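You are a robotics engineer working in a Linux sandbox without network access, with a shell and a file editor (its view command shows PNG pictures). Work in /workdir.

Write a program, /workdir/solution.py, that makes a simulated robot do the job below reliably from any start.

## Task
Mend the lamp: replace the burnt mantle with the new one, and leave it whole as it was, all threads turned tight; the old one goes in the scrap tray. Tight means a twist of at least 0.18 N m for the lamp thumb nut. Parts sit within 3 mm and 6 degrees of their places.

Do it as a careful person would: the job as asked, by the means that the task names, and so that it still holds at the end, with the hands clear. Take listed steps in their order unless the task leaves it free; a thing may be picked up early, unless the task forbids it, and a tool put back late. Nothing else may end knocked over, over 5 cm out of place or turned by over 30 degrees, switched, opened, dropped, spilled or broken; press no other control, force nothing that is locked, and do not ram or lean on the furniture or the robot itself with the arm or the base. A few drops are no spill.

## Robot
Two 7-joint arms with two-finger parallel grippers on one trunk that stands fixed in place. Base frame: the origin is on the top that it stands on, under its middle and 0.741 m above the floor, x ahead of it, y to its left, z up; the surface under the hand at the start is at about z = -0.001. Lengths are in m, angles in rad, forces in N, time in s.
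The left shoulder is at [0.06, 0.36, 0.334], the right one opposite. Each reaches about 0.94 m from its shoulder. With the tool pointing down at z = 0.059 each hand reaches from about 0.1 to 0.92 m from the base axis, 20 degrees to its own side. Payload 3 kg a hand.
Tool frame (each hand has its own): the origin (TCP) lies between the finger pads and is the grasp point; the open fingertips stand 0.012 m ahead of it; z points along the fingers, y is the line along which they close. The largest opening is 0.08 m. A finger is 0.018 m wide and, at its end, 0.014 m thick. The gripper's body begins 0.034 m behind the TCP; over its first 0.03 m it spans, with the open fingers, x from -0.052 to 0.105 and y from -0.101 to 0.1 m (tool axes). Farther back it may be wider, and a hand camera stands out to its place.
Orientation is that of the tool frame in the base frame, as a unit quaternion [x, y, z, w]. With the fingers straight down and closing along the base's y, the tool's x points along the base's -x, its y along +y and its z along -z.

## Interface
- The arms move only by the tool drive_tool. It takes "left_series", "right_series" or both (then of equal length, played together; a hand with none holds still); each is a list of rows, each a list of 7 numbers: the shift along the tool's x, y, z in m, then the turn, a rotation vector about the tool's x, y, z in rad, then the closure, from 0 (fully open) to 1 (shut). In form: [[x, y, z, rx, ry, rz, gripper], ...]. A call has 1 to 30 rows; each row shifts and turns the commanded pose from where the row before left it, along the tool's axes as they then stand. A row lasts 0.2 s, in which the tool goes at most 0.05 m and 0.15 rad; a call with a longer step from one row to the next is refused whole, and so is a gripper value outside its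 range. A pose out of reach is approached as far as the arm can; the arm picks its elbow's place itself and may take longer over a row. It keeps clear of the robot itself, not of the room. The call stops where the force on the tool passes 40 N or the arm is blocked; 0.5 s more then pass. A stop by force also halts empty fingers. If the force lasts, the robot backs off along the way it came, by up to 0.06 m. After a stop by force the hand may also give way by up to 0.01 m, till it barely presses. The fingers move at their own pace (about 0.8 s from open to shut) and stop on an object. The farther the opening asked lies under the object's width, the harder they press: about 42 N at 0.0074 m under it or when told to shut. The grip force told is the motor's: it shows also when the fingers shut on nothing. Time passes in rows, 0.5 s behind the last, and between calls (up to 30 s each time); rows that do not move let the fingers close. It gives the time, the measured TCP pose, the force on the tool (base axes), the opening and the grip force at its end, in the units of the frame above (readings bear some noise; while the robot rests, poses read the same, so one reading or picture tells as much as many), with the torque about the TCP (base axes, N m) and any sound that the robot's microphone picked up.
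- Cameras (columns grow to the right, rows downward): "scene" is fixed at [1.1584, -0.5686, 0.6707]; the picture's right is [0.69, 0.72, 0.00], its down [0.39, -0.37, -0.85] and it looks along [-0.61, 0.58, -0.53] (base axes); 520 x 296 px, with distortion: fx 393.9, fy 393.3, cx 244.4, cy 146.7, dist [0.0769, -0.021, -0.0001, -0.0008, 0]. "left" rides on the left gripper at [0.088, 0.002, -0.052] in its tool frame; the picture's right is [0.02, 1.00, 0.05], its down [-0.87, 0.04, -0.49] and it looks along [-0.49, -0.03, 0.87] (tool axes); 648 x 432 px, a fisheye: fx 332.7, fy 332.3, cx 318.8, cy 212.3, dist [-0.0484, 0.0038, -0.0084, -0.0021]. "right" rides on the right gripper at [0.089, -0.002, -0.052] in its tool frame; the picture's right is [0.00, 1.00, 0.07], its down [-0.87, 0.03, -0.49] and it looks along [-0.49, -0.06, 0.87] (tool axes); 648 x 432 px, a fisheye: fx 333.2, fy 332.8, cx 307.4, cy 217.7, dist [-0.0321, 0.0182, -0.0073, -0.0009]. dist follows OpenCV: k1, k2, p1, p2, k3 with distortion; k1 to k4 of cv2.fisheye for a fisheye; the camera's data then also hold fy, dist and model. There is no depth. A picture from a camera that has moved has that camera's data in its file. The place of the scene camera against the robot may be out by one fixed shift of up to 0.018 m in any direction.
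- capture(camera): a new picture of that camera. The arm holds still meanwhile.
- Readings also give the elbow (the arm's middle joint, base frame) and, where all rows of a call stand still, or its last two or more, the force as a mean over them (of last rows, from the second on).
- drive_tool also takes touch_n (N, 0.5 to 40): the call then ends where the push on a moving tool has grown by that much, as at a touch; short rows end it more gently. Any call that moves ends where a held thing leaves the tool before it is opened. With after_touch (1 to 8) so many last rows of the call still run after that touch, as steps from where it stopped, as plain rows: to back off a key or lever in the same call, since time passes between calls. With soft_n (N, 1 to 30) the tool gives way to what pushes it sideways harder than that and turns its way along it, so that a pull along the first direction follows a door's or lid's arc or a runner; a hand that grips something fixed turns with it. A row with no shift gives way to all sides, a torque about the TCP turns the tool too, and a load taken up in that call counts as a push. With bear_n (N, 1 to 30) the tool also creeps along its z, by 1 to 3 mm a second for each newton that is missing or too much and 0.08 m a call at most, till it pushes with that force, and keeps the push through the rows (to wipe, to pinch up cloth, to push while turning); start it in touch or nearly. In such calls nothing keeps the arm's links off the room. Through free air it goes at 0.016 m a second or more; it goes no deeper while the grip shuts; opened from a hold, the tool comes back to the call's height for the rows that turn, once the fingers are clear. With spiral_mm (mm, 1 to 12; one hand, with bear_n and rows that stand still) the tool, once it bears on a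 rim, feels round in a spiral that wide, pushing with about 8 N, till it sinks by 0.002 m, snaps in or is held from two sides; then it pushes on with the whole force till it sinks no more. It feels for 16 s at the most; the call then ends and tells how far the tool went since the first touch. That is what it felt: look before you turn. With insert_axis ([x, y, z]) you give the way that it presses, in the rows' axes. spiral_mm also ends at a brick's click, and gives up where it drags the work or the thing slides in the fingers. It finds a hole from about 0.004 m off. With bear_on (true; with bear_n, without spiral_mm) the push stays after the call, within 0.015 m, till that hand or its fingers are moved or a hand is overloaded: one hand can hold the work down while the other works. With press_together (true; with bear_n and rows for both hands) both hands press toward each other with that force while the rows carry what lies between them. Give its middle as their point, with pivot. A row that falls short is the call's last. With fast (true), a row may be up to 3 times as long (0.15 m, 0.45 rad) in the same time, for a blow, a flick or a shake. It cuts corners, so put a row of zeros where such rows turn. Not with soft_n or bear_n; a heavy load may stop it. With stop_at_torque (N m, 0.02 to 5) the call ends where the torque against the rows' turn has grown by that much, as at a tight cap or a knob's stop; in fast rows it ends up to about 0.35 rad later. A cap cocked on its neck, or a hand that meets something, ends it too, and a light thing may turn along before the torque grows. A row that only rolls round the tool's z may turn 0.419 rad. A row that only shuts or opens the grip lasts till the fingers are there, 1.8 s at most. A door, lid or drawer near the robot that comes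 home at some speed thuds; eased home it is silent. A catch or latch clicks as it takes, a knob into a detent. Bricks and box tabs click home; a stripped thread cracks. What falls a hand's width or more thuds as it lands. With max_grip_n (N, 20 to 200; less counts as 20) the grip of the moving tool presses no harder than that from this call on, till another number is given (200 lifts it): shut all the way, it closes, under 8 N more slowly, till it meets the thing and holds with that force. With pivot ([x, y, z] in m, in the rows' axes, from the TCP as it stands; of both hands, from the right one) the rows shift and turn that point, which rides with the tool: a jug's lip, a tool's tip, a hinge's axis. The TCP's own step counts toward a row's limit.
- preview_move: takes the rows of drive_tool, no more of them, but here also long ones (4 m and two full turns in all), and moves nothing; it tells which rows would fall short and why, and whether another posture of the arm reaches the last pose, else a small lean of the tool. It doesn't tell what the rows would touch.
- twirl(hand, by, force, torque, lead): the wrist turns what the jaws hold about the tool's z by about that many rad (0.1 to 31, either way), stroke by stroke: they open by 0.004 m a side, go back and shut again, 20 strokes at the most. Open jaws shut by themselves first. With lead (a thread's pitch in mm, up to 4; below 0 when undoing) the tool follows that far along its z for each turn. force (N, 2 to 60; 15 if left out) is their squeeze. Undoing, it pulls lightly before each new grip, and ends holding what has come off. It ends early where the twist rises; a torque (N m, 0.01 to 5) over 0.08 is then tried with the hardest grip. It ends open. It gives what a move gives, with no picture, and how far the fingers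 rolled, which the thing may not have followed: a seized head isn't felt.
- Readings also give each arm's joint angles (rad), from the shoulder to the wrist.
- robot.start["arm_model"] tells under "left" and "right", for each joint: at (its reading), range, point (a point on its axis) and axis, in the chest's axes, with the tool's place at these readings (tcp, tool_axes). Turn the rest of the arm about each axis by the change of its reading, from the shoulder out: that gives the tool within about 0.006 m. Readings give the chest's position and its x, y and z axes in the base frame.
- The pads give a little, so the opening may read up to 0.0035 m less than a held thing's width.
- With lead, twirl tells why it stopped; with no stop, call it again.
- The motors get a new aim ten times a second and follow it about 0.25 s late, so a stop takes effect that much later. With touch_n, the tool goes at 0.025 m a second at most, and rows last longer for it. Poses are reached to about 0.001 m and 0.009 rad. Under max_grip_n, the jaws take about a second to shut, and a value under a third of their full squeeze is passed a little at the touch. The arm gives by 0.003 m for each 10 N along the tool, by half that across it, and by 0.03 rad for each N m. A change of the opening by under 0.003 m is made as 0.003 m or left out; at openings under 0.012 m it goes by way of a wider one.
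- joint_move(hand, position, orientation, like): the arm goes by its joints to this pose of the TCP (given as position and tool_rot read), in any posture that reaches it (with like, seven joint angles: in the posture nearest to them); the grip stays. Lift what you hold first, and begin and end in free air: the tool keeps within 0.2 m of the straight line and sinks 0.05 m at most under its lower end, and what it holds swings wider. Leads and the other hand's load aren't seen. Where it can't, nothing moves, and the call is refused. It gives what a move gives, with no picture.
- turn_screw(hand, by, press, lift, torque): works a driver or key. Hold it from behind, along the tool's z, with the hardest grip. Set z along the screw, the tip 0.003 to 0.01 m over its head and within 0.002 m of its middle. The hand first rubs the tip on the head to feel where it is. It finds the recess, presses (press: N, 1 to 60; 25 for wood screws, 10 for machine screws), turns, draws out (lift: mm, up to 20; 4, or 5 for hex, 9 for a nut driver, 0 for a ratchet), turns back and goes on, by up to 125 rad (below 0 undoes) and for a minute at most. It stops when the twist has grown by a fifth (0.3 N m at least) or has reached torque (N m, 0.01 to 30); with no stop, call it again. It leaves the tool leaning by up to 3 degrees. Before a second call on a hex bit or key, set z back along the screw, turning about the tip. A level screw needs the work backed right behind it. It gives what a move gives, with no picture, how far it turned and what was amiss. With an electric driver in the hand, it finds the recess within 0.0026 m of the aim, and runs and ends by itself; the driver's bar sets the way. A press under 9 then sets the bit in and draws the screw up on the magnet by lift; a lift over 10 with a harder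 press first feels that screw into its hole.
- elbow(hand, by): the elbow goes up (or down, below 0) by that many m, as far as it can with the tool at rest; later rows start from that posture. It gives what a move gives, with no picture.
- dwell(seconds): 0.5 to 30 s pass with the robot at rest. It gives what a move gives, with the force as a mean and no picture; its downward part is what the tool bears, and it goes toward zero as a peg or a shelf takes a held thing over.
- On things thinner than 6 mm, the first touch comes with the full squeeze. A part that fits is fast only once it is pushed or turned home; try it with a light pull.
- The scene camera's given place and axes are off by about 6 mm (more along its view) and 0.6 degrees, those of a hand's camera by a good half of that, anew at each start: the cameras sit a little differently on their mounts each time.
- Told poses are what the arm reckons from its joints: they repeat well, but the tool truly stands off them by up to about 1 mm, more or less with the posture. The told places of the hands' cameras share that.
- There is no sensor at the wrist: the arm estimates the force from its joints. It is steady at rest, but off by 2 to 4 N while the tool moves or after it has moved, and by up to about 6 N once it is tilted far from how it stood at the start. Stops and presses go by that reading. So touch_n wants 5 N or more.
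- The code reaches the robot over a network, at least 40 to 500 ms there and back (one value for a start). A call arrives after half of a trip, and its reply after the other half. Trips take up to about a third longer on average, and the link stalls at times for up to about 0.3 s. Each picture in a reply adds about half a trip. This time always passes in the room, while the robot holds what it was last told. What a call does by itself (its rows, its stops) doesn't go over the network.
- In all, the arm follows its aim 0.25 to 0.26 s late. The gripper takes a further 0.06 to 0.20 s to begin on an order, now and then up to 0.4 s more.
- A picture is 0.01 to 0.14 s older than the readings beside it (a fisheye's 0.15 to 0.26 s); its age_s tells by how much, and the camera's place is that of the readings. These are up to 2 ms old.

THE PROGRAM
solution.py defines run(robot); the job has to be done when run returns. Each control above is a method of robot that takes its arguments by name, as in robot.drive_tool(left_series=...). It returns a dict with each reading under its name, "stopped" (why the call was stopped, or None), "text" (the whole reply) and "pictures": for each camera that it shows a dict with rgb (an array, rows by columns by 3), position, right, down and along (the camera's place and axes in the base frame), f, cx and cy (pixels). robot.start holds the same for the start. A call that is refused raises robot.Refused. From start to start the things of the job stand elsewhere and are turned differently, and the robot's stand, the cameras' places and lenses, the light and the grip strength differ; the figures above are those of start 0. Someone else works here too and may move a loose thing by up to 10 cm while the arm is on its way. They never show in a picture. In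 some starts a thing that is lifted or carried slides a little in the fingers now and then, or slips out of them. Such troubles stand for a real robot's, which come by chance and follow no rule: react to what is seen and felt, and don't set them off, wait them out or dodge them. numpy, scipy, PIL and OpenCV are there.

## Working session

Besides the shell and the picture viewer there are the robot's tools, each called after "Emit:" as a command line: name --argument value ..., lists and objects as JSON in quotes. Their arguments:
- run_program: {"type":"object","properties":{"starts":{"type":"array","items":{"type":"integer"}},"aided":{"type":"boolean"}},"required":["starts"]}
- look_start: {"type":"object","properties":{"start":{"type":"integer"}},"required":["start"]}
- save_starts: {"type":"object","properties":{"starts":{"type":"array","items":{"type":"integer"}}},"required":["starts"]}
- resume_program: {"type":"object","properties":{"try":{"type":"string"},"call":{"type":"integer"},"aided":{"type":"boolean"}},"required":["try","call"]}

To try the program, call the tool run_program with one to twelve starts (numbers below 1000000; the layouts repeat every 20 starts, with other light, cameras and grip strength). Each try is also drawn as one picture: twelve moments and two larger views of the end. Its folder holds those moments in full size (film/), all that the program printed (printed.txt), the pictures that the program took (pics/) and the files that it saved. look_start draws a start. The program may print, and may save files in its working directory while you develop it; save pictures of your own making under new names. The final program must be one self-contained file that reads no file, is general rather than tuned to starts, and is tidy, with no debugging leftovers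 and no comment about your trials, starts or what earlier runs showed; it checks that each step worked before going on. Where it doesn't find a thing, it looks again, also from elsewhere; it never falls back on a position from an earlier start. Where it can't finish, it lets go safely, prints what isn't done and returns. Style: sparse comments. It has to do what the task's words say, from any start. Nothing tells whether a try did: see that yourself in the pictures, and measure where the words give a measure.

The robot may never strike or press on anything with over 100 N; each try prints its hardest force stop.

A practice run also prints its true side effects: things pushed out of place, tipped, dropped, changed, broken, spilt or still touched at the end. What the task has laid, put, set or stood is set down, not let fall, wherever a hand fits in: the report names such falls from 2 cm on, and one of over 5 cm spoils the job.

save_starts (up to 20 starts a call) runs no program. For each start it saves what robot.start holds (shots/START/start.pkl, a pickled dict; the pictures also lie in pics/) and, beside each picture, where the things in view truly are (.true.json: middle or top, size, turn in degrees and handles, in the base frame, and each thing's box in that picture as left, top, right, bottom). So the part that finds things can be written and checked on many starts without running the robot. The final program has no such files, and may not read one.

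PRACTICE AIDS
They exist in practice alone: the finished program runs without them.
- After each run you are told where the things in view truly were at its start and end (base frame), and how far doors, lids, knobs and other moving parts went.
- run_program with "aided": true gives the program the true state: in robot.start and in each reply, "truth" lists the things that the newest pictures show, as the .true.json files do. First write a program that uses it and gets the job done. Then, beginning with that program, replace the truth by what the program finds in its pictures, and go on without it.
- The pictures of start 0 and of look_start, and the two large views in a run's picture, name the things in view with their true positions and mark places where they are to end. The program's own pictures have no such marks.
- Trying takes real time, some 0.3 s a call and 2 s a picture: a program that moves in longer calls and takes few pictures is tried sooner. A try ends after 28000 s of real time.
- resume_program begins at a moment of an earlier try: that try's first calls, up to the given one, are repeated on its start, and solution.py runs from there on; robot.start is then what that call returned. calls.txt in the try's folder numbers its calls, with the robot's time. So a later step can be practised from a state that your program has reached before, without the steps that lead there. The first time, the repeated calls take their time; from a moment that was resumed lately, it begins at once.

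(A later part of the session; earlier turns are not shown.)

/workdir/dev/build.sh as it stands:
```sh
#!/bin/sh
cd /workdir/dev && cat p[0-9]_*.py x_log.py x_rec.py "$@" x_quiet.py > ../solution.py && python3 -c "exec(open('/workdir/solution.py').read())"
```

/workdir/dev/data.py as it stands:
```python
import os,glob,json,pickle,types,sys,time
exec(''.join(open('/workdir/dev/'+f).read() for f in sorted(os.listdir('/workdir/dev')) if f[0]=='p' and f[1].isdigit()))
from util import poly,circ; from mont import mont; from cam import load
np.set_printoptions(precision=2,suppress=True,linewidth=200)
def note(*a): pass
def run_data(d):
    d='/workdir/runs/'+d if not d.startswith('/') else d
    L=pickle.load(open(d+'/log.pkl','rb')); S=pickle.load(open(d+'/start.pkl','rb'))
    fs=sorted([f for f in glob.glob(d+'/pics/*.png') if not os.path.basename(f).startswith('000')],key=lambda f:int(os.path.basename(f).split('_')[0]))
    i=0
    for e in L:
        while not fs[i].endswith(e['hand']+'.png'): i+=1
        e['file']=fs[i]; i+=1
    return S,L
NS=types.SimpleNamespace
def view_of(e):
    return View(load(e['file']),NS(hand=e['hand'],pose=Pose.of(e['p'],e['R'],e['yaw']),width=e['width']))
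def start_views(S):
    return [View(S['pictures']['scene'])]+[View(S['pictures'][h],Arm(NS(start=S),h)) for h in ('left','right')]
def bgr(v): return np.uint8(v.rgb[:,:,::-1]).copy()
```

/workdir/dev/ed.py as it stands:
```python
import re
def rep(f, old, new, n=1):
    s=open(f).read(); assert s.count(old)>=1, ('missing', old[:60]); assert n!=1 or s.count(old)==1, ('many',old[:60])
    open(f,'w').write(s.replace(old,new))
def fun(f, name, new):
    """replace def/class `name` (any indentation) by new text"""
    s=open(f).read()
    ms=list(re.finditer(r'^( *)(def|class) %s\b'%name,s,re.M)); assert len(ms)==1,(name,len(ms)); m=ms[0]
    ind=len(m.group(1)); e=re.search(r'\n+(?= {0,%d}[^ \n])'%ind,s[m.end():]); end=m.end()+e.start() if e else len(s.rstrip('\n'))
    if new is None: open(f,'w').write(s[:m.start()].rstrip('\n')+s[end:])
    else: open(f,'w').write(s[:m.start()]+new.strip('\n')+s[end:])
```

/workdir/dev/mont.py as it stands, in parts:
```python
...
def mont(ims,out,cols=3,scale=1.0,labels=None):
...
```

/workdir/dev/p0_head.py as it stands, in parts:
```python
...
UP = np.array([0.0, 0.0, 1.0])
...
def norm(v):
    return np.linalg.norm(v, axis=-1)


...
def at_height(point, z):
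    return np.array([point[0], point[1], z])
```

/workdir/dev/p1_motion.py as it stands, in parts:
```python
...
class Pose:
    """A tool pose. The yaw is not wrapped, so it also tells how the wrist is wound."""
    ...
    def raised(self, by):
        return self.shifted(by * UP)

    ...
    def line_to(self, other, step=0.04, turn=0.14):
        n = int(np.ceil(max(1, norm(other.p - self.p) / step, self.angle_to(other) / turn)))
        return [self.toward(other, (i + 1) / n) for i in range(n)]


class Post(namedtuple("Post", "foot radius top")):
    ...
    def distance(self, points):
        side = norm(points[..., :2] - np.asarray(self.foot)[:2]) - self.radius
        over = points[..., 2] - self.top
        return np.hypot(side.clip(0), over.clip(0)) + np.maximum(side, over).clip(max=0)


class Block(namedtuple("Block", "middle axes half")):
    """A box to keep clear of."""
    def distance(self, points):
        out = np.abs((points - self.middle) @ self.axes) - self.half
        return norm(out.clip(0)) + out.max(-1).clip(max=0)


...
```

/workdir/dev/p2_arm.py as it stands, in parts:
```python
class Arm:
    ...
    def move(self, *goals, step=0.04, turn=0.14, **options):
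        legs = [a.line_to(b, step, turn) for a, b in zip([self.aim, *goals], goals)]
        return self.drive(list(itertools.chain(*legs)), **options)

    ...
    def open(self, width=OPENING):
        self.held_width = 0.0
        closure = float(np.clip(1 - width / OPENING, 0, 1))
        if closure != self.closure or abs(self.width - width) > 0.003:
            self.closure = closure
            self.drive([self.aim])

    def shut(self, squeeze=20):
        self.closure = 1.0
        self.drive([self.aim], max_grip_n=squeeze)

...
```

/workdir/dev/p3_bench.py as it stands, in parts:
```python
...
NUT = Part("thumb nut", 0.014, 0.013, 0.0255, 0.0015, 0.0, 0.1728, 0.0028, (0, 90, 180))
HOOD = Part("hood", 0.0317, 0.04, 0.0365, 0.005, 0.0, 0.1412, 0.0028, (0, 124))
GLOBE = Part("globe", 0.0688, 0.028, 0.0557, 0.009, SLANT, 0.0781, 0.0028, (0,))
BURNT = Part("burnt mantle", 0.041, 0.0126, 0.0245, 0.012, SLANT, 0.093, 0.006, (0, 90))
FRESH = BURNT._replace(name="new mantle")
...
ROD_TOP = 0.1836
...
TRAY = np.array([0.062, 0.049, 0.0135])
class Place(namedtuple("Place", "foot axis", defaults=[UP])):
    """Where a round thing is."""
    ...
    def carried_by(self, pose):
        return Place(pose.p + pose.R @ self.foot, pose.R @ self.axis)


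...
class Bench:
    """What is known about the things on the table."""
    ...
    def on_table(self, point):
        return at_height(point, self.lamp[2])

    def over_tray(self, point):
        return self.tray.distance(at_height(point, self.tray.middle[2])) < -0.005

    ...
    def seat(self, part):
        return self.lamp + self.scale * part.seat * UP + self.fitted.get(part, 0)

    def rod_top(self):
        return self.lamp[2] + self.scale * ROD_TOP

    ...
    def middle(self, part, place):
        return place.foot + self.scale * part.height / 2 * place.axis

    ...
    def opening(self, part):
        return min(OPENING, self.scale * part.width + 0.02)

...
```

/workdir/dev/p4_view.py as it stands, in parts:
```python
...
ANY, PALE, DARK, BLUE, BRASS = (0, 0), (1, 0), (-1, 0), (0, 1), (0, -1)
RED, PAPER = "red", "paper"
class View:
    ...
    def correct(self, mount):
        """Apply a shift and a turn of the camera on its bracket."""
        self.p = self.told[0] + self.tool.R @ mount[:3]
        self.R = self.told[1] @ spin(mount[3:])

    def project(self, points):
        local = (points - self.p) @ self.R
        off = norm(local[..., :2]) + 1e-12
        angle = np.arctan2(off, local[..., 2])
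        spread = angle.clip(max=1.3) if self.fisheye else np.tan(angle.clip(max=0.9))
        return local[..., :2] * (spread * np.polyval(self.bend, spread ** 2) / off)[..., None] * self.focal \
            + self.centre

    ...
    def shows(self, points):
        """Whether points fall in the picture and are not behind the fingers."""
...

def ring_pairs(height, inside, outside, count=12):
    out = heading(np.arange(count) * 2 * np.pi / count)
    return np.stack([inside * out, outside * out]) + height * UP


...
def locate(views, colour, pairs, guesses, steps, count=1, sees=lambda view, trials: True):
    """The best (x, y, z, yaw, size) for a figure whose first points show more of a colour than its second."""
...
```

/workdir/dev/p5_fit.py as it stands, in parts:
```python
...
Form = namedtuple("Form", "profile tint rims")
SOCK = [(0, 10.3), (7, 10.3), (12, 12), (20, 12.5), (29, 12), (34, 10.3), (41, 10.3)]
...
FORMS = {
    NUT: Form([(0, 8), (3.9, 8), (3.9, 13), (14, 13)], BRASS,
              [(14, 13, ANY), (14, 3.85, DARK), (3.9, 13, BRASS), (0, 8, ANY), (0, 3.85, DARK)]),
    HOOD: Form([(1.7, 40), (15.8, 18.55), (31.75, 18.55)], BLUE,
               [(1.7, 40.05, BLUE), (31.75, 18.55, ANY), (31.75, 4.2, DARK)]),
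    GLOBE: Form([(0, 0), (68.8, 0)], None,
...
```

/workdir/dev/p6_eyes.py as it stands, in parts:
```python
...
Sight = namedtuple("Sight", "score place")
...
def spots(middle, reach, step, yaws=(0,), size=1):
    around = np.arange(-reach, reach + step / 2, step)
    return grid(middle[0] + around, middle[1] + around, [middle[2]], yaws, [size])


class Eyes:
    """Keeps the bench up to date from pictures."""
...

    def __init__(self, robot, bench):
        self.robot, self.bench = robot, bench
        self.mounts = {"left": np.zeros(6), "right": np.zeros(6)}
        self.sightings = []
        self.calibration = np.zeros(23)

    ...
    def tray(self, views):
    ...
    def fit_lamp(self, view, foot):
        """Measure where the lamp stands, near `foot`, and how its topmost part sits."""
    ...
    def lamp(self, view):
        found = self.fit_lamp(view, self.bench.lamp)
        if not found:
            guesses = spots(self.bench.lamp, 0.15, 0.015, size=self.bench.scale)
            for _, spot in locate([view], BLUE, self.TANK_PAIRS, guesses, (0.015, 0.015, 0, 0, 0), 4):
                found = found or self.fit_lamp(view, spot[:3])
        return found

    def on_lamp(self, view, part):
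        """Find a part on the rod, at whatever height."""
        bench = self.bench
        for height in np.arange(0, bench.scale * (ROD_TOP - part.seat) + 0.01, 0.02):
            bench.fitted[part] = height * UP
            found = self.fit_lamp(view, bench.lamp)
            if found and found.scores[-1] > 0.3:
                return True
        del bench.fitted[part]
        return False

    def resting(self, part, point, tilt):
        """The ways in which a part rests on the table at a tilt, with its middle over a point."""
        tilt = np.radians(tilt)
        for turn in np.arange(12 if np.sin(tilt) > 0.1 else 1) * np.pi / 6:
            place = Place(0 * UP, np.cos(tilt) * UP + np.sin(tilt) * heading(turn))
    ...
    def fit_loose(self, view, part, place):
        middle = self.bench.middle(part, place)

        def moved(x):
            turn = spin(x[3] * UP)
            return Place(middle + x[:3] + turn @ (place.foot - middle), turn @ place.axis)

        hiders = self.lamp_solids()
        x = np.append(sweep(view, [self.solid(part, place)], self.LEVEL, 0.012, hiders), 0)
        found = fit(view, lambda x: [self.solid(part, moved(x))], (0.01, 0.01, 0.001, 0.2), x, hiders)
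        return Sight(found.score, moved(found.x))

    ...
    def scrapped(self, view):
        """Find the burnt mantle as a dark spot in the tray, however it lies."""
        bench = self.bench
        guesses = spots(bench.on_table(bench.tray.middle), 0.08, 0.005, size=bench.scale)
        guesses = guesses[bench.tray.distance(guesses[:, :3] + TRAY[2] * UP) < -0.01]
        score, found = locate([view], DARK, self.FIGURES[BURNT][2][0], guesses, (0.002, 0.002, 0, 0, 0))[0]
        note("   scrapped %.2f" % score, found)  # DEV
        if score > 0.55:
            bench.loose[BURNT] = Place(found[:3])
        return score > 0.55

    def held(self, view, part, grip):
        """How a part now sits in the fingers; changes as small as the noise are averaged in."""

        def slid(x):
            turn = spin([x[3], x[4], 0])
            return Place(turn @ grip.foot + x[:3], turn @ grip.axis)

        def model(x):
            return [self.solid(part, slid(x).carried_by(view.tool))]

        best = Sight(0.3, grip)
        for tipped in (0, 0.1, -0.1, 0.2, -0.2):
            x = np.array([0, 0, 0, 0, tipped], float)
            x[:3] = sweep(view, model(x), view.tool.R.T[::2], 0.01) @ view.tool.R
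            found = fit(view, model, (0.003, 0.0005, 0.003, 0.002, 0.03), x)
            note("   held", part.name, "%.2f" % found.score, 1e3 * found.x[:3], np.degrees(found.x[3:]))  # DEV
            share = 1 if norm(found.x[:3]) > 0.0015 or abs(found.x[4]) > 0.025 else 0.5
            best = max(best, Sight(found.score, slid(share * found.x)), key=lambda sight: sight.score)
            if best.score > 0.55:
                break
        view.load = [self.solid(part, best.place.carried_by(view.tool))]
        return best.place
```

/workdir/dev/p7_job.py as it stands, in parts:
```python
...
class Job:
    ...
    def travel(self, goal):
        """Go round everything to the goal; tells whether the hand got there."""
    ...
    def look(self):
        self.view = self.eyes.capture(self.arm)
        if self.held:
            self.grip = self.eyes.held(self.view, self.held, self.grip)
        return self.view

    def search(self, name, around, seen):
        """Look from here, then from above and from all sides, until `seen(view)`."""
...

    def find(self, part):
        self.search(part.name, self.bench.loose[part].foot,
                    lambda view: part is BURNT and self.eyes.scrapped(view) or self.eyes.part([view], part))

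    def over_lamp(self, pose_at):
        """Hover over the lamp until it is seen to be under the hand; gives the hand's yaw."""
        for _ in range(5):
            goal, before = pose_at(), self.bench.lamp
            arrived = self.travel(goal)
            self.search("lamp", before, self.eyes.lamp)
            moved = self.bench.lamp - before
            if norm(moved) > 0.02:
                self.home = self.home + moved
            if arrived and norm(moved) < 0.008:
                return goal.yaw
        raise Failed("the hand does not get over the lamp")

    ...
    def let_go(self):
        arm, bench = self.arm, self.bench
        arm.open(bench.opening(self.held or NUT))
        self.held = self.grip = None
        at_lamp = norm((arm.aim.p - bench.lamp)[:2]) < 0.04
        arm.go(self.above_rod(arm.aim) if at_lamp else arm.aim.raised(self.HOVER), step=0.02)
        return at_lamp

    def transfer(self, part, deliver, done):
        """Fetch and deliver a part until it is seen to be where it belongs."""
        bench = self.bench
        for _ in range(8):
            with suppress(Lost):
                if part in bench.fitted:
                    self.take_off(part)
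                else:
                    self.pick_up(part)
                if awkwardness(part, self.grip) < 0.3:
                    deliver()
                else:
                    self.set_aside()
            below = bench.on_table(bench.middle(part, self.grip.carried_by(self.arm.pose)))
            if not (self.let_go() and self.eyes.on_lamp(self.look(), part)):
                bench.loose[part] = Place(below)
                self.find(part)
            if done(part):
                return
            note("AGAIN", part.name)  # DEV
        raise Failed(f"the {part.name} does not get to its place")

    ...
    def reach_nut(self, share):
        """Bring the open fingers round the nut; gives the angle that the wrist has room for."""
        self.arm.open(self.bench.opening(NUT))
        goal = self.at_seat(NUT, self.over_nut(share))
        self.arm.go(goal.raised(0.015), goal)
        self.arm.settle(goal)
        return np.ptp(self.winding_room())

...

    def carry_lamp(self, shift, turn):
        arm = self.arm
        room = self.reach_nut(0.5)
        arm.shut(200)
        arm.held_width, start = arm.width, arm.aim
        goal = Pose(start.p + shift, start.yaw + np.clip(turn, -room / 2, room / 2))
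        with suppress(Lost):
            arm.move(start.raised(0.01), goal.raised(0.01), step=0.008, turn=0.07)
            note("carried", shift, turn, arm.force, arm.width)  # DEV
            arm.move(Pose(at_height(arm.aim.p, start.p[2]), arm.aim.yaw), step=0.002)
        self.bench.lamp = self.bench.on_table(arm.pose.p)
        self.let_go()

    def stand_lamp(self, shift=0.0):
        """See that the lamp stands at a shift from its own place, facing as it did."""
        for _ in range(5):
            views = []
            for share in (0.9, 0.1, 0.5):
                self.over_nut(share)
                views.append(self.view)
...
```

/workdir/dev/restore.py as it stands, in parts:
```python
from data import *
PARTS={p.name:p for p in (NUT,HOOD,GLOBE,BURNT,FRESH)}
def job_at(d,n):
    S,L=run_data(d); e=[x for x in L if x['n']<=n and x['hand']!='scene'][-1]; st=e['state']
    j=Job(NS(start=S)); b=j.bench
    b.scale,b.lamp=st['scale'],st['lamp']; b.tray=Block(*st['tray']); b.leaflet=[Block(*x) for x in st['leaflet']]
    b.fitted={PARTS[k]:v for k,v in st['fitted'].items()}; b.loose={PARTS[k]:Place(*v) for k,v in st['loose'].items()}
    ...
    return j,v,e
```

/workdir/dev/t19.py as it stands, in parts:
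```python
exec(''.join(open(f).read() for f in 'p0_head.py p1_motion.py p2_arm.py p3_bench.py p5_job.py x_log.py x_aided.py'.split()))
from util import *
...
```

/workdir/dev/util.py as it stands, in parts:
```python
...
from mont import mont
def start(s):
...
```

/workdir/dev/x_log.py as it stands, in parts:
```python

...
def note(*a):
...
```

```bash
cd /workdir/dev; cat > /tmp/t.py <<'EOF'
from restore import *
S,L=run_data('026_start239')
ims=[]
for n in (226,229,232,248):
    e=[x for x in L if x['n']<=n][-1]; v=view_of(e); im=bgr(v)
    c=v.project(np.array([0.296,0.136,0.107]) if n<240 else np.array([0.35,-0.09,0.015])).astype(int)
    x0,y0=np.clip(c[0]-80,0,648-160),np.clip(c[1]-80,0,432-160)
    ims.append(im[y0:y0+160,x0:x0+160])
mont(ims,'/tmp/a.png',4,2.0)
EOF
./py /tmp/t.py; grep -h -A1 'short' ../runs/0{18,19,24,26}*/notes.txt | grep 'lamp' | awk '{ if (NF<=14) print }' | grep -E '\[[0-9. ]{17,21}\]' | cut -c12-100 | head -40
```

```text
    lamp 0.66 [0.8037 0.5412 0.4188] [ 0.2073 -0.1042 -0.4407 -0.3977  2.4473]
    lamp 0.63 [0.7809 0.4274 0.4503] [ 0.131   0.1465 -0.4397 -0.1026  0.1464]
    lamp 0.66 [0.8285 0.476  0.4237] [ 0.1507 -0.2971  0.2627  0.5034  0.5766]
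    lamp 0.65 [0.863  0.3989 0.4275] [ 0.2357  0.2934 -0.0779 -0.107  -0.4227]
    lamp 0.64 [0.788  0.4512 0.442 ] [ 0.0418 -0.0662  0.3345 -0.5225  1.4518]
    lamp 0.63 [0.8738 0.3022 0.4645] [ 0.051   0.0289  0.4296 -0.0706 -0.9192]
    lamp 0.64 [0.8405 0.445  0.3842] [-0.1615 -0.235  -0.5512 -0.3503  0.9263]
    lamp 0.62 [0.7856 0.4133 0.4426] [-0.5193  0.2145  0.3626 -0.4735  0.5234]
    lamp 0.68 [0.8344 0.5294 0.443 ] [ 0.044  -0.0038  0.3842 -0.4156  0.6304]
    lamp 0.63 [0.8857 0.3904 0.335 ] [-0.1737  0.0666  0.2533  0.2929 -0.5235]
    lamp 0.61 [0.7843 0.3817 0.4354] [ 0.0456  0.0767  0.51    0.0107 -0.3838]
    lamp 0.63 [0.8455 0.4031 0.3808] [-0.3212 -0.3496  0.4388 -0.0972  1.623 ]
    lamp 0.63 [0.8347 0.3768 0.4444] [ 0.2036 -0.0844  0.1291 -0.6657  1.185 ]
    lamp 0.65 [0.8011 0.4541 0.466 ] [-0.2809  0.6149  0.0242  0.2538 -0.83  ]
    lamp 0.64 [0.8444 0.3808 0.4475] [ 0.0971 -0.248  -0.2025 -0.2848  0.9807]
    lamp 0.62 [0.8296 0.4042 0.357 ] [-0.1344  0.0594  0.4686  0.1905  0.7584]
    lamp 0.62 [0.8138 0.4585 0.3387] [-0.1055  0.1376 -0.232   0.0466  2.9935]
    lamp 0.60 [0.8164 0.411  0.3021] [-0.1803 -0.071   0.2726  0.0336  1.8894]
    lamp 0.59 [0.8418 0.2914 0.3934] [ 0.0723  0.3831 -0.2968 -0.5421 -1.2285]
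    lamp 0.65 [0.8159 0.4485 0.4501] [-0.1899 -0.2871  0.1875  0.4508  0.189 ]
    lamp 0.66 [0.844  0.463  0.4233] [-0.0575  0.197  -0.1899  0.22    0.4377]
    lamp 0.66 [0.8793 0.4119 0.4019] [ 0.2054 -0.3795 -0.0357 -0.2499  1.8418]
    lamp 0.52 [0.8578 0.2046 0.2408] [-0.1478  0.3324  0.046   0.0497 -8.5692]
```

View /tmp/a.png

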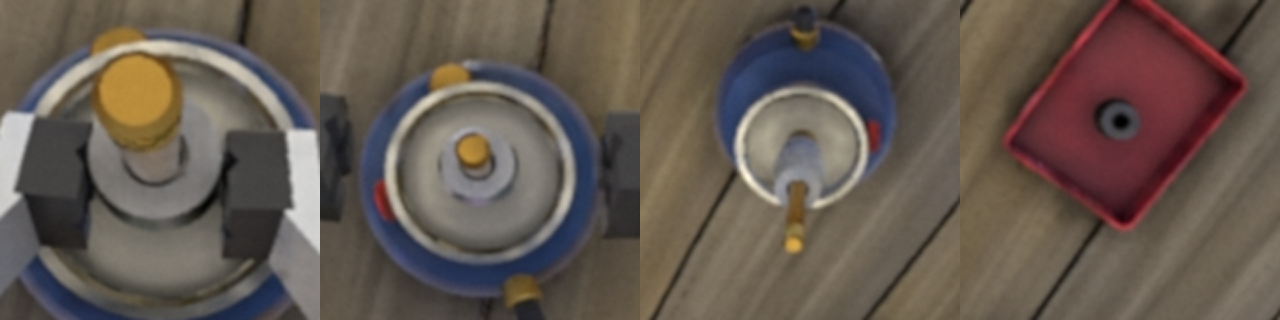

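```bash
cd /workdir/dev; cat > t12.py <<'EOF'
from restore import *
import data
np.set_printoptions(precision=2,suppress=True,linewidth=220)
def eyes_of(e):
    st=e['state']; b=Bench(); b.scale,b.lamp=st['scale'],st['lamp'].copy(); b.tray=Block(*st['tray']); b.leaflet=[Block(*x) for x in st['leaflet']]
    b.fitted={PARTS[k]:v for k,v in st['fitted'].items()}; b.loose={PARTS[k]:Place(*v) for k,v in st['loose'].items()}
    v=view_of(e); v.correct(st['mounts'][e['hand']]); return Eyes(None,b),v
def after_fit(runs):
    for d in runs:
        S,L=run_data(d)
        for a,e in zip(L,L[1:]):
            if a['held'] and not e['held'] and ('put_on' in a['tag'] or 'start_nut' in a['tag']): yield d,PARTS[a['held']],e
def best(ey,v,part,first=False):
    b=ey.bench; out=[]
    for h in np.arange(0, b.scale * (ROD_TOP - part.seat) + 0.01, 0.02):
        b.fitted[part]=h*UP; f=ey.fit_lamp(v,b.lamp); out.append((f.scores[-1],1e3*f.x[4]) if f else (0,0))
        if first: break
    return max(out)
RUNS=sorted(sum((glob.glob('/workdir/runs/%s_*'%r) for r in ('018','019','024','026')),[]))
if __name__=='__main__':
    old=FORMS[FRESH]; W=(1,1)
    for d,part,e in after_fit(RUNS):
        if part is not FRESH: continue
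        r=[]
        for form in (old, Form(SOCK,W,[(41,10.3,W),(39.9,4.25,DARK),(0,10.3,W)]), Form(SOCK,(1,2),[(41,10.3,ANY),(39.9,4.25,DARK),(0,10.3,W)])):
            FORMS[FRESH]=form; ey,v=eyes_of(e); r+=best(ey,v,part,True)
        print(d[-3:],np.array(r))
EOF
./py t12.py
```

```text
200 [0.42 2.45 0.42 2.12 0.42 2.4 ]
201 [0.45 0.15 0.45 0.15 0.45 0.01]
202 [0.42 0.58 0.42 0.58 0.43 0.79]
203 [ 0.43 -0.42  0.43 -0.42  0.43 -0.42]
204 [0.44 1.45 0.44 1.47 0.44 1.37]
205 [ 0.46 -0.92  0.46 -0.92  0.47 -0.95]
206 [0.38 0.93 0.38 0.96 0.39 0.76]
208 [0.44 0.52 0.44 0.52 0.44 0.52]
209 [0.44 0.63 0.44 0.51 0.46 1.01]
210 [ 0.35 -0.21  0.35 -0.21  0.37 -0.58]
211 [ 0.33 -0.52  0.35 -0.48  0.35 -0.57]
217 [ 0.44 -0.38  0.44 -0.38  0.44 -0.38]
207 [0.38 1.62 0.38 1.74 0.38 1.74]
213 [0.44 1.18 0.44 1.18 0.45 1.12]
215 [ 0.47 -0.83  0.47 -0.83  0.47 -0.84]
216 [0.45 0.98 0.45 0.98 0.45 1.01]
218 [0.36 0.76 0.36 0.75 0.38 0.89]
230 [0.34 2.99 0.34 3.13 0.4  2.42]
230 [0.3  1.89 0.31 2.19 0.32 1.92]
231 [ 0.39 -1.23  0.39 -1.23  0.39 -1.19]
212 [0.45 0.19 0.45 0.19 0.45 0.19]
214 [0.42 0.44 0.42 0.44 0.42 0.44]
219 [ 0.38 -3.07  0.38 -3.72  0.38 -4.05]
237 [0.4  1.84 0.42 1.56 0.42 1.53]
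239 [ 0.24 -8.57  0.23 -5.37  0.29 -8.96]
```

```bash
cd /workdir/dev; cat > /tmp/t.py <<'EOF'
from t12 import *
ims=[]
def draw(v,f,c):
    im=cv2.resize(bgr(v),None,fx=4,fy=4,interpolation=cv2.INTER_CUBIC); o=f.outlines[-1][1]
    for p,w in zip(o.pixels,o.weights): cv2.circle(im,tuple(np.int32(p*4+2)),1,(0,255,0) if w>0.4 else (0,0,255),-1)
    c=np.int32(v.project(c)*4); x0,y0=np.clip(c[0]-150,0,2592-300),np.clip(c[1]-150,0,1728-300); ims.append(im[y0:y0+300,x0:x0+300])
S,L=run_data('026_start239')
for e in L:
    if 229<=e['n']<=248:
        ey,v=eyes_of(e); ey.bench.loose.pop(FRESH,None); print(e['n'],np.array(best(ey,v,FRESH,True)))
        f=ey.fit_lamp(v,ey.bench.lamp)
        if f and e['n'] in (229,232,244): draw(v,f,ey.bench.seat(FRESH)+0.02*UP)
for d,part,e in after_fit(RUNS[:1]):
    if part is FRESH: ey,v=eyes_of(e); best(ey,v,part,True); draw(v,ey.fit_lamp(v,ey.bench.lamp),ey.bench.seat(FRESH)+0.02*UP)
mont(ims,'/tmp/a.png',4)
EOF
./py /tmp/t.py
```

```text
229 [ 0.24 -8.57]
230 [ 0.23 -6.59]
232 [ 0.35 -0.05]
234 [ 0.31 -0.45]
236 [0.35 0.14]
238 [ 0.37 -0.84]
240 [ 0.32 -1.46]
242 [ 0.41 -1.16]
244 [ 0.39 -2.12]
246 [0.32 0.15]
248 [0.38 0.33]
```

View /tmp/a.png

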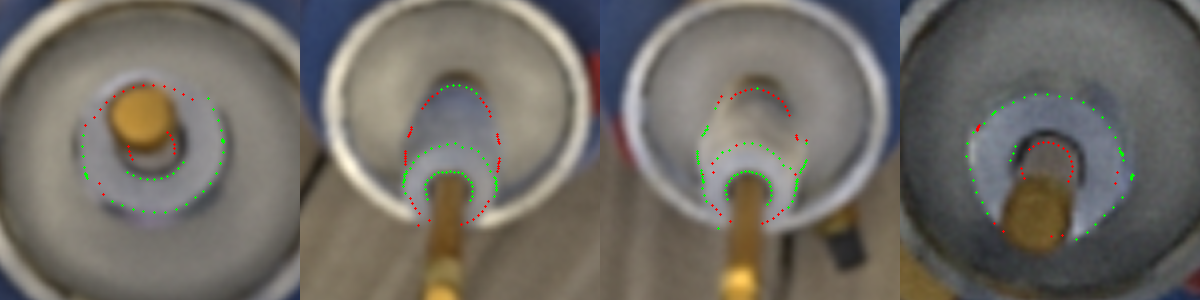

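```bash
cd /workdir/dev; cat > /tmp/t.py <<'EOF'
from t12 import *
nxt={FRESH:GLOBE,GLOBE:HOOD,HOOD:NUT}
R={}
for d,part,e in after_fit(RUNS):
    ey,v=eyes_of(e); R.setdefault((part.name,1),[]).append(best(ey,v,part,True)[0])
    if part in nxt: R.setdefault((nxt[part].name,0),[]).append(best(ey,v,nxt[part])[0])
for k in sorted(R): print(k,np.sort(R[k]))
old=FORMS[FRESH]; alt=Form(SOCK,ANY,[(41,10.3,ANY),(39.9,4.25,DARK),(0,10.3,ANY)])
for form in (old,alt):
  FORMS[FRESH]=form; A=[];P=[]
  for d in RUNS:
    S,L=run_data(d)
    for a,e in zip(L,L[1:]):
        f=list(e['state']['fitted'])
        if e['hand']=='scene' or f not in ([],['new mantle']): continue
        pres = bool(f) or (not e['held'] and any('put_on' in x['tag'] for x in L if x['n']<e['n']))
        if e['held'] and ('put_on' in e['tag'] or 'take_off' in e['tag']): continue
        ey,v=eyes_of(e)
        if not v.shows(ey.bench.lamp+0.12*UP): continue
        s=best(ey,v,FRESH,pres)[0]
        if s: (P if pres else A).append(s)
  print('present',np.sort(P)); print('absent',np.sort(A))
EOF
./py /tmp/t.py
```

```text
('globe', 0) [0.15 0.17 0.17 0.17 0.17 0.17 0.18 0.18 0.18 0.18 0.18 0.18 0.18 0.19 0.19 0.19 0.2  0.2  0.2  0.2  0.2  0.2  0.23 0.43 0.45]
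('globe', 1) [0.67 0.68 0.69 0.69 0.7  0.7  0.7  0.7  0.7  0.71 0.71 0.71 0.71 0.72 0.72 0.72 0.72 0.73 0.73 0.73 0.74 0.74 0.76]
('hood', 0) [0.   0.   0.   0.   0.   0.   0.   0.   0.   0.   0.   0.   0.   0.   0.   0.2  0.3  0.31 0.32 0.32 0.33 0.35 0.35]
('hood', 1) [0.53 0.53 0.54 0.54 0.55 0.55 0.55 0.55 0.57 0.57 0.57 0.57 0.57 0.57 0.58 0.59 0.6  0.61 0.61 0.61 0.62 0.63 0.64]
('new mantle', 1) [0.24 0.3  0.33 0.34 0.35 0.36 0.38 0.38 0.38 0.39 0.4  0.42 0.42 0.42 0.43 0.44 0.44 0.44 0.44 0.44 0.45 0.45 0.45 0.46 0.47]
('thumb nut', 0) [0.07 0.08 0.08 0.09 0.1  0.1  0.11 0.11 0.11 0.11 0.12 0.12 0.12 0.13 0.13 0.13 0.14 0.15 0.15 0.15 0.16 0.16 0.19]
('thumb nut', 1) [0.54 0.58 0.63 0.66 0.66 0.68 0.69 0.7  0.7  0.71 0.71 0.71 0.71 0.72 0.72 0.73 0.73 0.74 0.74 0.74 0.74 0.77 0.78]
present [0.14 0.16 0.18 0.18 0.23 0.24 0.26 0.27 0.28 0.3  0.31 0.31 0.32 0.32 0.32 0.33 0.34 0.35 0.35 0.35 0.35 0.36 0.36 0.36 0.37 0.37 0.38 0.38 0.38 0.38 0.39 0.39 0.39 0.4  0.4  0.4  0.4  0.41 0.41 0.41 0.42 0.42 0.42
 0.42 0.43 0.43 0.43 0.43 0.43 0.43 0.44 0.44 0.44 0.44 0.44 0.44 0.45 0.45 0.45 0.45 0.45 0.45 0.46 0.46 0.46 0.47]
absent []
present [0.27 0.29 0.29 0.29 0.33 0.34 0.34 0.35 0.36 0.37 0.37 0.37 0.38 0.38 0.39 0.39 0.39 0.4  0.4  0.4  0.4  0.41 0.41 0.41 0.41 0.41 0.42 0.42 0.42 0.42 0.42 0.42 0.43 0.43 0.43 0.43 0.43 0.44 0.44 0.44 0.44 0.44 0.44
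 0.44 0.45 0.45 0.45 0.45 0.45 0.45 0.45 0.45 0.45 0.46 0.46 0.47 0.47 0.47 0.48 0.48 0.49 0.5  0.51 0.52 0.52 0.55]
absent []
```

```bash
cd /workdir/runs; grep -B4 -A3 'left the tool' 0{18,19,24}*/notes.txt | grep -v 'every row' | sed 's/notes.txt//' | cut -c1-170; echo; grep -h ' held ' 0{18,19,24,26}*/notes.txt | python3 -c "
import sys,re,numpy as np
for l in sys.stdin:
    m=re.search(r'held (.*) (\d\.\d\d) \[(.*?)\] \[(.*?)\]',l); x=np.array(m[3].split(),float); a=np.array(m[4].split(),float)
    if float(m[2])>0.3 and (np.linalg.norm(x)>2.5 or abs(a[1])>3): print(l.strip()[:100])
" | head -30
```

```text
019_start207/- 231.7 #119    hold thumb nut 0.0285 [ 0.1  1.3 -0.4]
019_start207/- 233.2 #121    held thumb nut 0.69 [-0.5546 -0.0987  0.0142] [-0.0072  0.3386]
019_start207/- 233.2 #121    lamp 0.55 [0.313  0.3871 0.     0.5412 0.5902] [-0.4016  0.2052  0.3959  0.207   0.6563]
019_start207/- 233.2 #121 travel [0.4551 0.1257 0.0656] yaw 4.09 [ 0.0001 -0.0059  0.    ] gap -0.019 2
019_start207/: 239.3 #122       ! drive_tool stopped in row 6 (right hand): the held thing left the tool; the commanded pose is now the measured one
019_start207/- 250.4 #126 end, cpu 56
--
019_start217/- 398.4 #209 STEP fitting the globe
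019_start217/- 400.3 #210 travel [ 0.426  -0.292   0.1148] yaw -1.26 [0.     0.7854 0.    ] gap 0.018 2
019_start217/- 406.1 #213    part globe 0.80 [ 0.4255 -0.2895 -0.0038] [0. 0. 1.]
019_start217/- 413.3 #218    hold globe 0.0621 [ 0.2  1.5 -1.6]
019_start217/: 414.8 #219       ! drive_tool stopped in row 4 (right hand): the held thing left the tool; the commanded pose is now the measured one
019_start217/- 418.5 #223    part globe 0.78 [ 0.4215 -0.2898 -0.0034] [0. 0. 1.]
019_start217/- 418.5 #223 AGAIN globe
019_start217/- 418.5 #223 travel [ 0.4221 -0.2919  0.1153] yaw -1.26 [0.     0.7854 0.    ] gap 0.025 1
--
024_start231/- 396.8 #263 travel [ 0.6747 -0.0117  0.0813] yaw -1.64 [0. 0. 0.] gap 0.018 2
024_start231/- 401.6 #266    part hood 0.70 [ 0.6749 -0.012  -0.0024] [0. 0. 1.]
024_start231/- 407.4 #271    hold hood 0.0426 [0.7 1.  2.5]
024_start231/: 409.0 #272       ! drive_tool stopped in row 4 (left hand): the held thing left the tool; the commanded pose is now the measured one
024_start231/- 412.2 #276    part hood 0.76 [ 0.6778 -0.0122 -0.0025] [0. 0. 1.]
024_start231/- 412.2 #276 AGAIN hood

367.2 #186    held burnt mantle 0.33 [ 3.9774  0.0953 -3.1991] [-0.0048 -2.6235]
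367.2 #186    held burnt mantle 0.37 [ 8.2029  0.2603 -4.3236] [-0.0035  4.983 ]
520.9 #269    held hood 0.34 [ 2.1067 -0.0364 -2.0601] [ 0.0221 -6.1055]
391.9 #241    held hood 0.40 [ 2.2352  0.0684 -0.969 ] [ 0.0022 -4.0397]
406.7 #242    held hood 0.32 [-2.6218 -0.1194  4.0689] [-0.0043  4.9351]
207.8 #103    held hood 0.79 [0.3618 0.0297 7.9724] [0.0293 0.2459]Traceback (most recent call last):
  File "<string>", line 4, in <module>
    m=re.search(r'held (.*) (\d\.\d\d) \[(.*?)\] \[(.*?)\]',l); x=np.array(m[3].split(),float); a=np.array(m[4].split(),float)
                                                                           ~^^^
TypeError: 'NoneType' object is not subscriptable
```

```bash
cd /workdir/dev; cat > /tmp/e.py <<'EOF'
from ed import *
f='p6_eyes.py'
fun(f,'on_lamp','''
    def on_lamp(self, view, part):
        """Find a part that was let go over the lamp on the rod, at whatever height."""
        bench = self.bench
        if norm(bench.loose[part].foot - bench.lamp) > 0.04:
            return False
        for height in np.arange(0, bench.scale * (ROD_TOP - part.seat) + 0.01, 0.02):
            bench.fitted[part] = height * UP
            found = self.fit_lamp(view, bench.lamp)
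            if found and found.scores[-1] > self.ON_LAMP[part] and bench.fitted[part][2] > -part.doubt:
                del bench.loose[part]
                return True
        del bench.fitted[part]
        return False
''')
rep(f,'''
    def __init__(self, robot, bench):''','''    # How well a part's outline has to match to tell it from the rest of the lamp.
    ON_LAMP = {NUT: 0.35, HOOD: 0.43, GLOBE: 0.53, BURNT: 0.3, FRESH: 0.3}

    def __init__(self, robot, bench):''')
rep(f,'''    def held(self''','''    def anywhere(self, view, part):
        return self.on_lamp(view, part) or (part is BURNT and self.scrapped(view)) or self.part([view], part)

    def held(self''')
rep(f,'''        return Sight(found.score, moved(found.x))''','''        taken = any(norm(self.bench.middle(other, at) - middle - found.x[:3]) < 0.02
                    for other, at in self.bench.loose.items() if other is not part)
        return Sight(0 if taken else found.score, moved(found.x))''')
f='p7_job.py'
fun(f,'find','''
    def find(self, part):
        self.search(part.name, self.bench.loose[part].foot, partial(self.eyes.anywhere, part=part))

    def find_lamp(self):
        self.search("lamp", self.bench.lamp, self.eyes.lamp)
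''')
rep(f,'self.search("lamp", before, self.eyes.lamp)','self.find_lamp()')
rep(f,'''            below = bench.on_table(bench.middle(part, self.grip.carried_by(self.arm.pose)))
            if not (self.let_go() and self.eyes.on_lamp(self.look(), part)):
                bench.loose[part] = Place(below)
                self.find(part)
''','''            bench.loose[part] = Place(bench.on_table(bench.middle(part, self.grip.carried_by(self.arm.pose))))
            self.let_go()
            self.find(part)
''')
rep(f,'''        return at_lamp
''','')
fun(f,'carry_lamp','''
    def carry_lamp(self, shift, turn):
        """Carry the lamp by its nut, just clear of the table, for as long as its weight is felt."""
        arm = self.arm
        room = self.reach_nut(0.5)
        arm.shut(200)
        arm.held_width, start = arm.width, arm.aim
        goal = Pose(start.p + shift, start.yaw + np.clip(turn, -room / 2, room / 2))
        with suppress(Lost):
            for pose in [start, *start.line_to(goal, 0.012, 0.2)]:
                if arm.move(pose.raised(0.0065), step=0.004, turn=0.07) or arm.force[2] > -4.5:
                    break
                note("carried", arm.pose.p - start.p, arm.force, arm.width)  # DEV
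            else:
                arm.move(goal, step=0.002)
        self.bench.lamp = self.bench.on_table(arm.pose.p)
        self.let_go()
        self.find_lamp()
''')
EOF
./py /tmp/e.py
cat > /tmp/body.py <<'EOF'
def pre(j, robot):
    b=j.bench
    j.arm.open(b.opening(FRESH))
    for lean,yaw,h in ((1.06,-1.38,0),(0.785,-1.0,0),(0.785,0.5,0),(0.785,2.0,0),(0,2.0,0),(0,2.0,0.12),(0,0.5,0.12),(0,3.5,0.12)):
        p=Pose(at_height(b.lamp,b.rod_top()+0.03+h),yaw,lean)
        if j.travel(p): j.look()
    for lean,yaw,h in ((0.785,0.5,0.08),(0.3,1.5,0.08),(0,0,0.33)):
        if j.travel(Pose(at_height(b.tray.middle,h),yaw,lean)): j.eyes.scrapped(j.look())
EOF
./py mk_resume.py 026_start239 201 /tmp/body.py; sed -n 198,202p ../runs/026_start239/calls.txt
```

```text
state of 201 find
198 350.9 s drive_tool
199 352.0 s drive_tool
200 353.3 s drive_tool
201 353.8 s capture
202 355.1 s preview_move
```

Emit:
resume_program --try "026_start239" --call 200

```text
start 239: the program ran to its end; ended at 405 s after 30 calls; force stops 0; side effects: none; picture: runs/027_start239/film.png
truly, at the start (base frame, m): paraffin lamp middle [0.188, 0.129, 0.085], turned -62.0 degrees; new mantle middle [0.067, 0.24, 0.013], turned 2.0 degrees; lamp globe middle [0.184, 0.137, 0.106], turned -62.0 degrees; lamp hood middle [0.184, 0.137, 0.151], turned -62.0 degrees; lamp thumb nut middle [0.184, 0.137, 0.175], turned -73.0 degrees; burnt mantle middle [0.184, 0.137, 0.107], turned -62.0 degrees; scrap top [0.349, -0.1, -0.004], turned -92.0 degrees; leaflet middle [0.572, 0.272, 0.122], turned -104.0 degrees
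truly, at the end (base frame, m): paraffin lamp middle [0.301, 0.127, 0.085], turned -59.0 degrees; new mantle middle [0.067, 0.24, 0.013], turned 2.0 degrees; lamp globe middle [0.566, -0.052, 0.027], turned -140.0 degrees; lamp hood middle [0.502, -0.213, 0.009], turned -62.0 degrees; lamp thumb nut middle [0.456, 0.007, 0.0], turned 105.0 degrees; burnt mantle middle [0.351, -0.091, 0.017], turned -18.0 degrees; scrap top [0.349, -0.1, -0.004], turned -92.0 degrees; scrap tray middle [0.349, -0.1, 0.006], turned -92.0 degrees
```

```bash
cd /workdir/dev; grep scrapped ../runs/027*/notes.txt; cat > /tmp/t.py <<'EOF'
from t12 import *
import data
old=FORMS[FRESH]; alt=Form(SOCK,ANY,[(41,10.3,ANY),(39.9,4.25,DARK),(0,10.3,ANY)]); alt2=Form(SOCK,None,[(41,10.3,PALE),(39.9,4.25,DARK)]); alt3=Form(SOCK,None,[(41,10.3,(1,1))])
S,L=run_data('027_start239'); S,L2=run_data('026_start239'); ims=[]
AF=[e for d,p,e in after_fit(RUNS) if p is FRESH]
for form in (old,alt,alt2,alt3):
    FORMS[FRESH]=form
    print('absent ',np.array([best(*eyes_of(e),FRESH)[0] for e in L[:8]]))
    print('present',np.array([best(*eyes_of(e),FRESH,True)[0] for e in L2 if 229<=e['n']<=248]), np.sort([best(*eyes_of(e),FRESH,True)[0] for e in AF])[:8])
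print('burnt absent ',np.array([best(*eyes_of(e),BURNT)[0] for e in L[:8]]))
for e in L[:8:2]:
    ey,v=eyes_of(e); c=v.project(ey.bench.lamp+0.11*UP).astype(int); x0,y0=np.clip(c[0]-70,0,648-140),np.clip(c[1]-70,0,432-140); ims.append(bgr(v)[y0:y0+140,x0:x0+140])
mont(ims,'/tmp/a.png',4,1.7)
# empty tray
sc=[]
data.note=lambda *a: sc.append(float(a[0].split()[-1]))
for d in RUNS:
    S,L=run_data(d)
    for e in L:
        if e['state']['tray'] and e['state']['leaflet'] and e['hand']!='scene' and 'burnt mantle' in e['state']['fitted'] and ('study' in e['tag'] or 'set_aside' in e['tag']):
            ey,v=eyes_of(e)
            if v.shows(ey.bench.tray.middle): ey.scrapped(v)
print('empty',len(sc),np.sort(sc)[-20:])
EOF
./py /tmp/t.py; grep -h scrapped ../runs/0{18,19,24,26}*/notes.txt | awk '{print $4}' | sort | xargs
```

```text
 396.6 #24    scrapped 0.87 [ 0.3518 -0.0959 -0.0071  0.      1.0095]
 400.9 #27    scrapped 0.96 [ 0.348  -0.0966 -0.0071  0.      1.0095]
 404.2 #29    scrapped 0.80 [ 0.3498 -0.0921 -0.0071  0.      1.0095]
absent  [0.09 0.11 0.12 0.13 0.07 0.1  0.07 0.05]
present [0.24 0.23 0.35 0.31 0.35 0.37 0.32 0.41 0.39 0.32 0.38] [0.24 0.3  0.33 0.34 0.35 0.36 0.38 0.38]
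absent  [0.13 0.12 0.19 0.14 0.1  0.13 0.13 0.14]
present [0.29 0.29 0.45 0.35 0.41 0.52 0.41 0.44 0.41 0.49 0.55] [0.29 0.33 0.36 0.37 0.38 0.39 0.39 0.4 ]
absent  [0.09 0.15 0.16 0.17 0.12 0.08 0.11 0.09]
present [0.26 0.33 0.43 0.32 0.45 0.49 0.43 0.47 0.4  0.48 0.55] [0.23 0.26 0.26 0.3  0.3  0.31 0.34 0.35]
absent  [0.05 0.02 0.07 0.05 0.07 0.05 0.05 0.03]
present [0.46 0.39 0.39 0.2  0.36 0.43 0.31 0.41 0.32 0.46 0.57] [0.24 0.37 0.38 0.46 0.48 0.48 0.49 0.5 ]
burnt absent  [0.13 0.12 0.19 0.14 0.1  0.13 0.13 0.14]
0.68 0.77 0.78 0.80 0.83 0.83 0.83 0.83 0.85 0.87 0.87 0.87 0.88 0.89 0.89 0.89 0.91 0.91 0.91 0.91 0.92 0.92 0.94 0.94 0.95 0.95 0.96Traceback (most recent call last):
  File "/tmp/t.py", line 22, in <module>
    if v.shows(ey.bench.tray.middle): ey.scrapped(v)
                                      ~~~~~~~~~~~^^^
  File "<string>", line 1114, in scrapped
  File "<string>", line 685, in locate
    return _wrapfunc(a, 'argmax', axis=axis, out=out, **kwds)
    return bound(*args, **kwds)
ValueError: attempt to get argmax of an empty sequence
```

View /tmp/a.png

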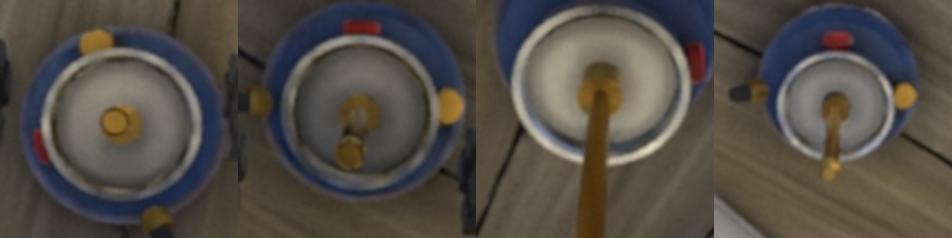

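```bash
cd /workdir/dev; cat > /tmp/e.py <<'EOF'
from ed import *
rep('p6_eyes.py','BURNT: 0.3, FRESH: 0.3}','BURNT: 0.27, FRESH: 0.2}')
rep('p6_eyes.py','guesses[bench.tray.distance(guesses[:, :3] + TRAY[2] * UP) < -0.01]','guesses[bench.over_tray(guesses[:, :3], 0.01)]')
fun('p3_bench.py','over_tray','''
    def over_tray(self, points, margin=0.005):
        return (np.abs((points - self.tray.middle) @ self.tray.axes) < TRAY - margin)[..., :2].all(-1)
''')
EOF
./py /tmp/e.py; cat > /tmp/t.py <<'EOF'
from t12 import *
import data
sc=[]
data.note=lambda *a: sc.append(float(a[0].split()[-1]))
for d in RUNS:
    S,L=run_data(d)
    for e in L:
        if e['state']['tray'] and e['state']['leaflet'] and e['hand']!='scene' and 'burnt mantle' in e['state']['fitted'] and ('study' in e['tag'] or 'set_aside' in e['tag']):
            ey,v=eyes_of(e)
            if v.shows(ey.bench.tray.middle): ey.scrapped(v)
print('empty',len(sc),np.sort(sc)[-20:])
EOF
./py /tmp/t.py; ./build.sh; grep -h 'hold burnt' -B2 ../runs/0{18,19,24,26}*/notes.txt | grep ' lamp ' | sed 's/.*lamp//' | awk '{print $4}' | tr -d ']' | sort | xargs
```

```text
empty 152 [0.76 0.77 0.77 0.78 0.78 0.78 0.78 0.78 0.79 0.8  0.8  0.82 0.84 0.92 0.95 0.95 0.96 0.96 0.97 0.98]
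0.3293 0.3808 0.3855 0.3872 0.3974 0.4047 0.4108 0.4113 0.4123 0.413 0.4141 0.4142 0.4152 0.4159 0.4176 0.4196 0.4237 0.4252 0.4254 0.4271 0.4274 0.4333 0.4348 0.443 0.4432 0.4581 0.4641
```

```bash
cd /workdir/dev; cat > /tmp/t.py <<'EOF'
from t12 import *
import data
def sc(ey,v):
    b=ey.bench; g=spots(b.on_table(b.tray.middle),0.08,0.005,size=b.scale); g=g[b.over_tray(g[:,:3],0.01)]
    return [locate([v],DARK,ring_pairs(0.02,0.006,0.028,8),g,(0.002,0.002,0,0,0))[0][0]]+[locate([v],RED,ring_pairs(h,r,0.006),g,(0.002,0.002,0,0,0))[0][0] for h,r in ((0.02,0.028),(0.015,0.022))]
E=[];P=[]
for d in RUNS:
    S,L=run_data(d)
    for a,e in zip(L,L[1:]):
        if e['state']['tray'] and e['state']['leaflet'] and e['hand']!='scene' and 'burnt mantle' in e['state']['fitted'] and ('study' in e['tag']):
            ey,v=eyes_of(e)
            if v.shows(ey.bench.tray.middle): E.append(sc(ey,v))
        if 'scrap' in a['tag'] and not e['held']: P.append(sc(*eyes_of(e)))
print(np.sort(E,0)[-12:].T); print(np.sort(P,0)[:12].T)
EOF
./py /tmp/t.py
```

```text
[[0.78 0.78 0.79 0.8  0.8  0.82 0.92 0.95 0.95 0.96 0.97 0.98]
 [0.33 0.33 0.37 0.44 0.54 0.55 0.55 0.55 0.57 0.57 0.58 0.59]
 [0.42 0.42 0.42 0.43 0.44 0.44 0.44 0.44 0.44 0.44 0.44 0.45]]
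[[0.68 0.77 0.78 0.8  0.83 0.83 0.83 0.83 0.85 0.87 0.87 0.87]
 [0.66 0.83 0.84 0.85 0.86 0.86 0.86 0.87 0.87 0.87 0.87 0.88]
 [0.66 0.75 0.78 0.78 0.79 0.82 0.84 0.84 0.86 0.86 0.87 0.87]]
```

```bash
cd /workdir/dev; cat > /tmp/e.py <<'EOF'
from ed import *
rep('p6_eyes.py','locate([view], DARK, self.FIGURES[BURNT][2][0], guesses','locate([view], RED, ring_pairs(0.015, 0.022, 0.006), guesses')
rep('p6_eyes.py','as a dark spot in the tray, however it lies','as a gap in the red of the tray, however it lies')
rep('p4_view.py','def ring_pairs(height, inside, outside, count=12)','def ring_pairs(height, first, second, count=12)');rep('p4_view.py','[inside * out, outside * out]','[first * out, second * out]')
EOF
./py /tmp/e.py; ./build.sh
```

```text
(no output)
```

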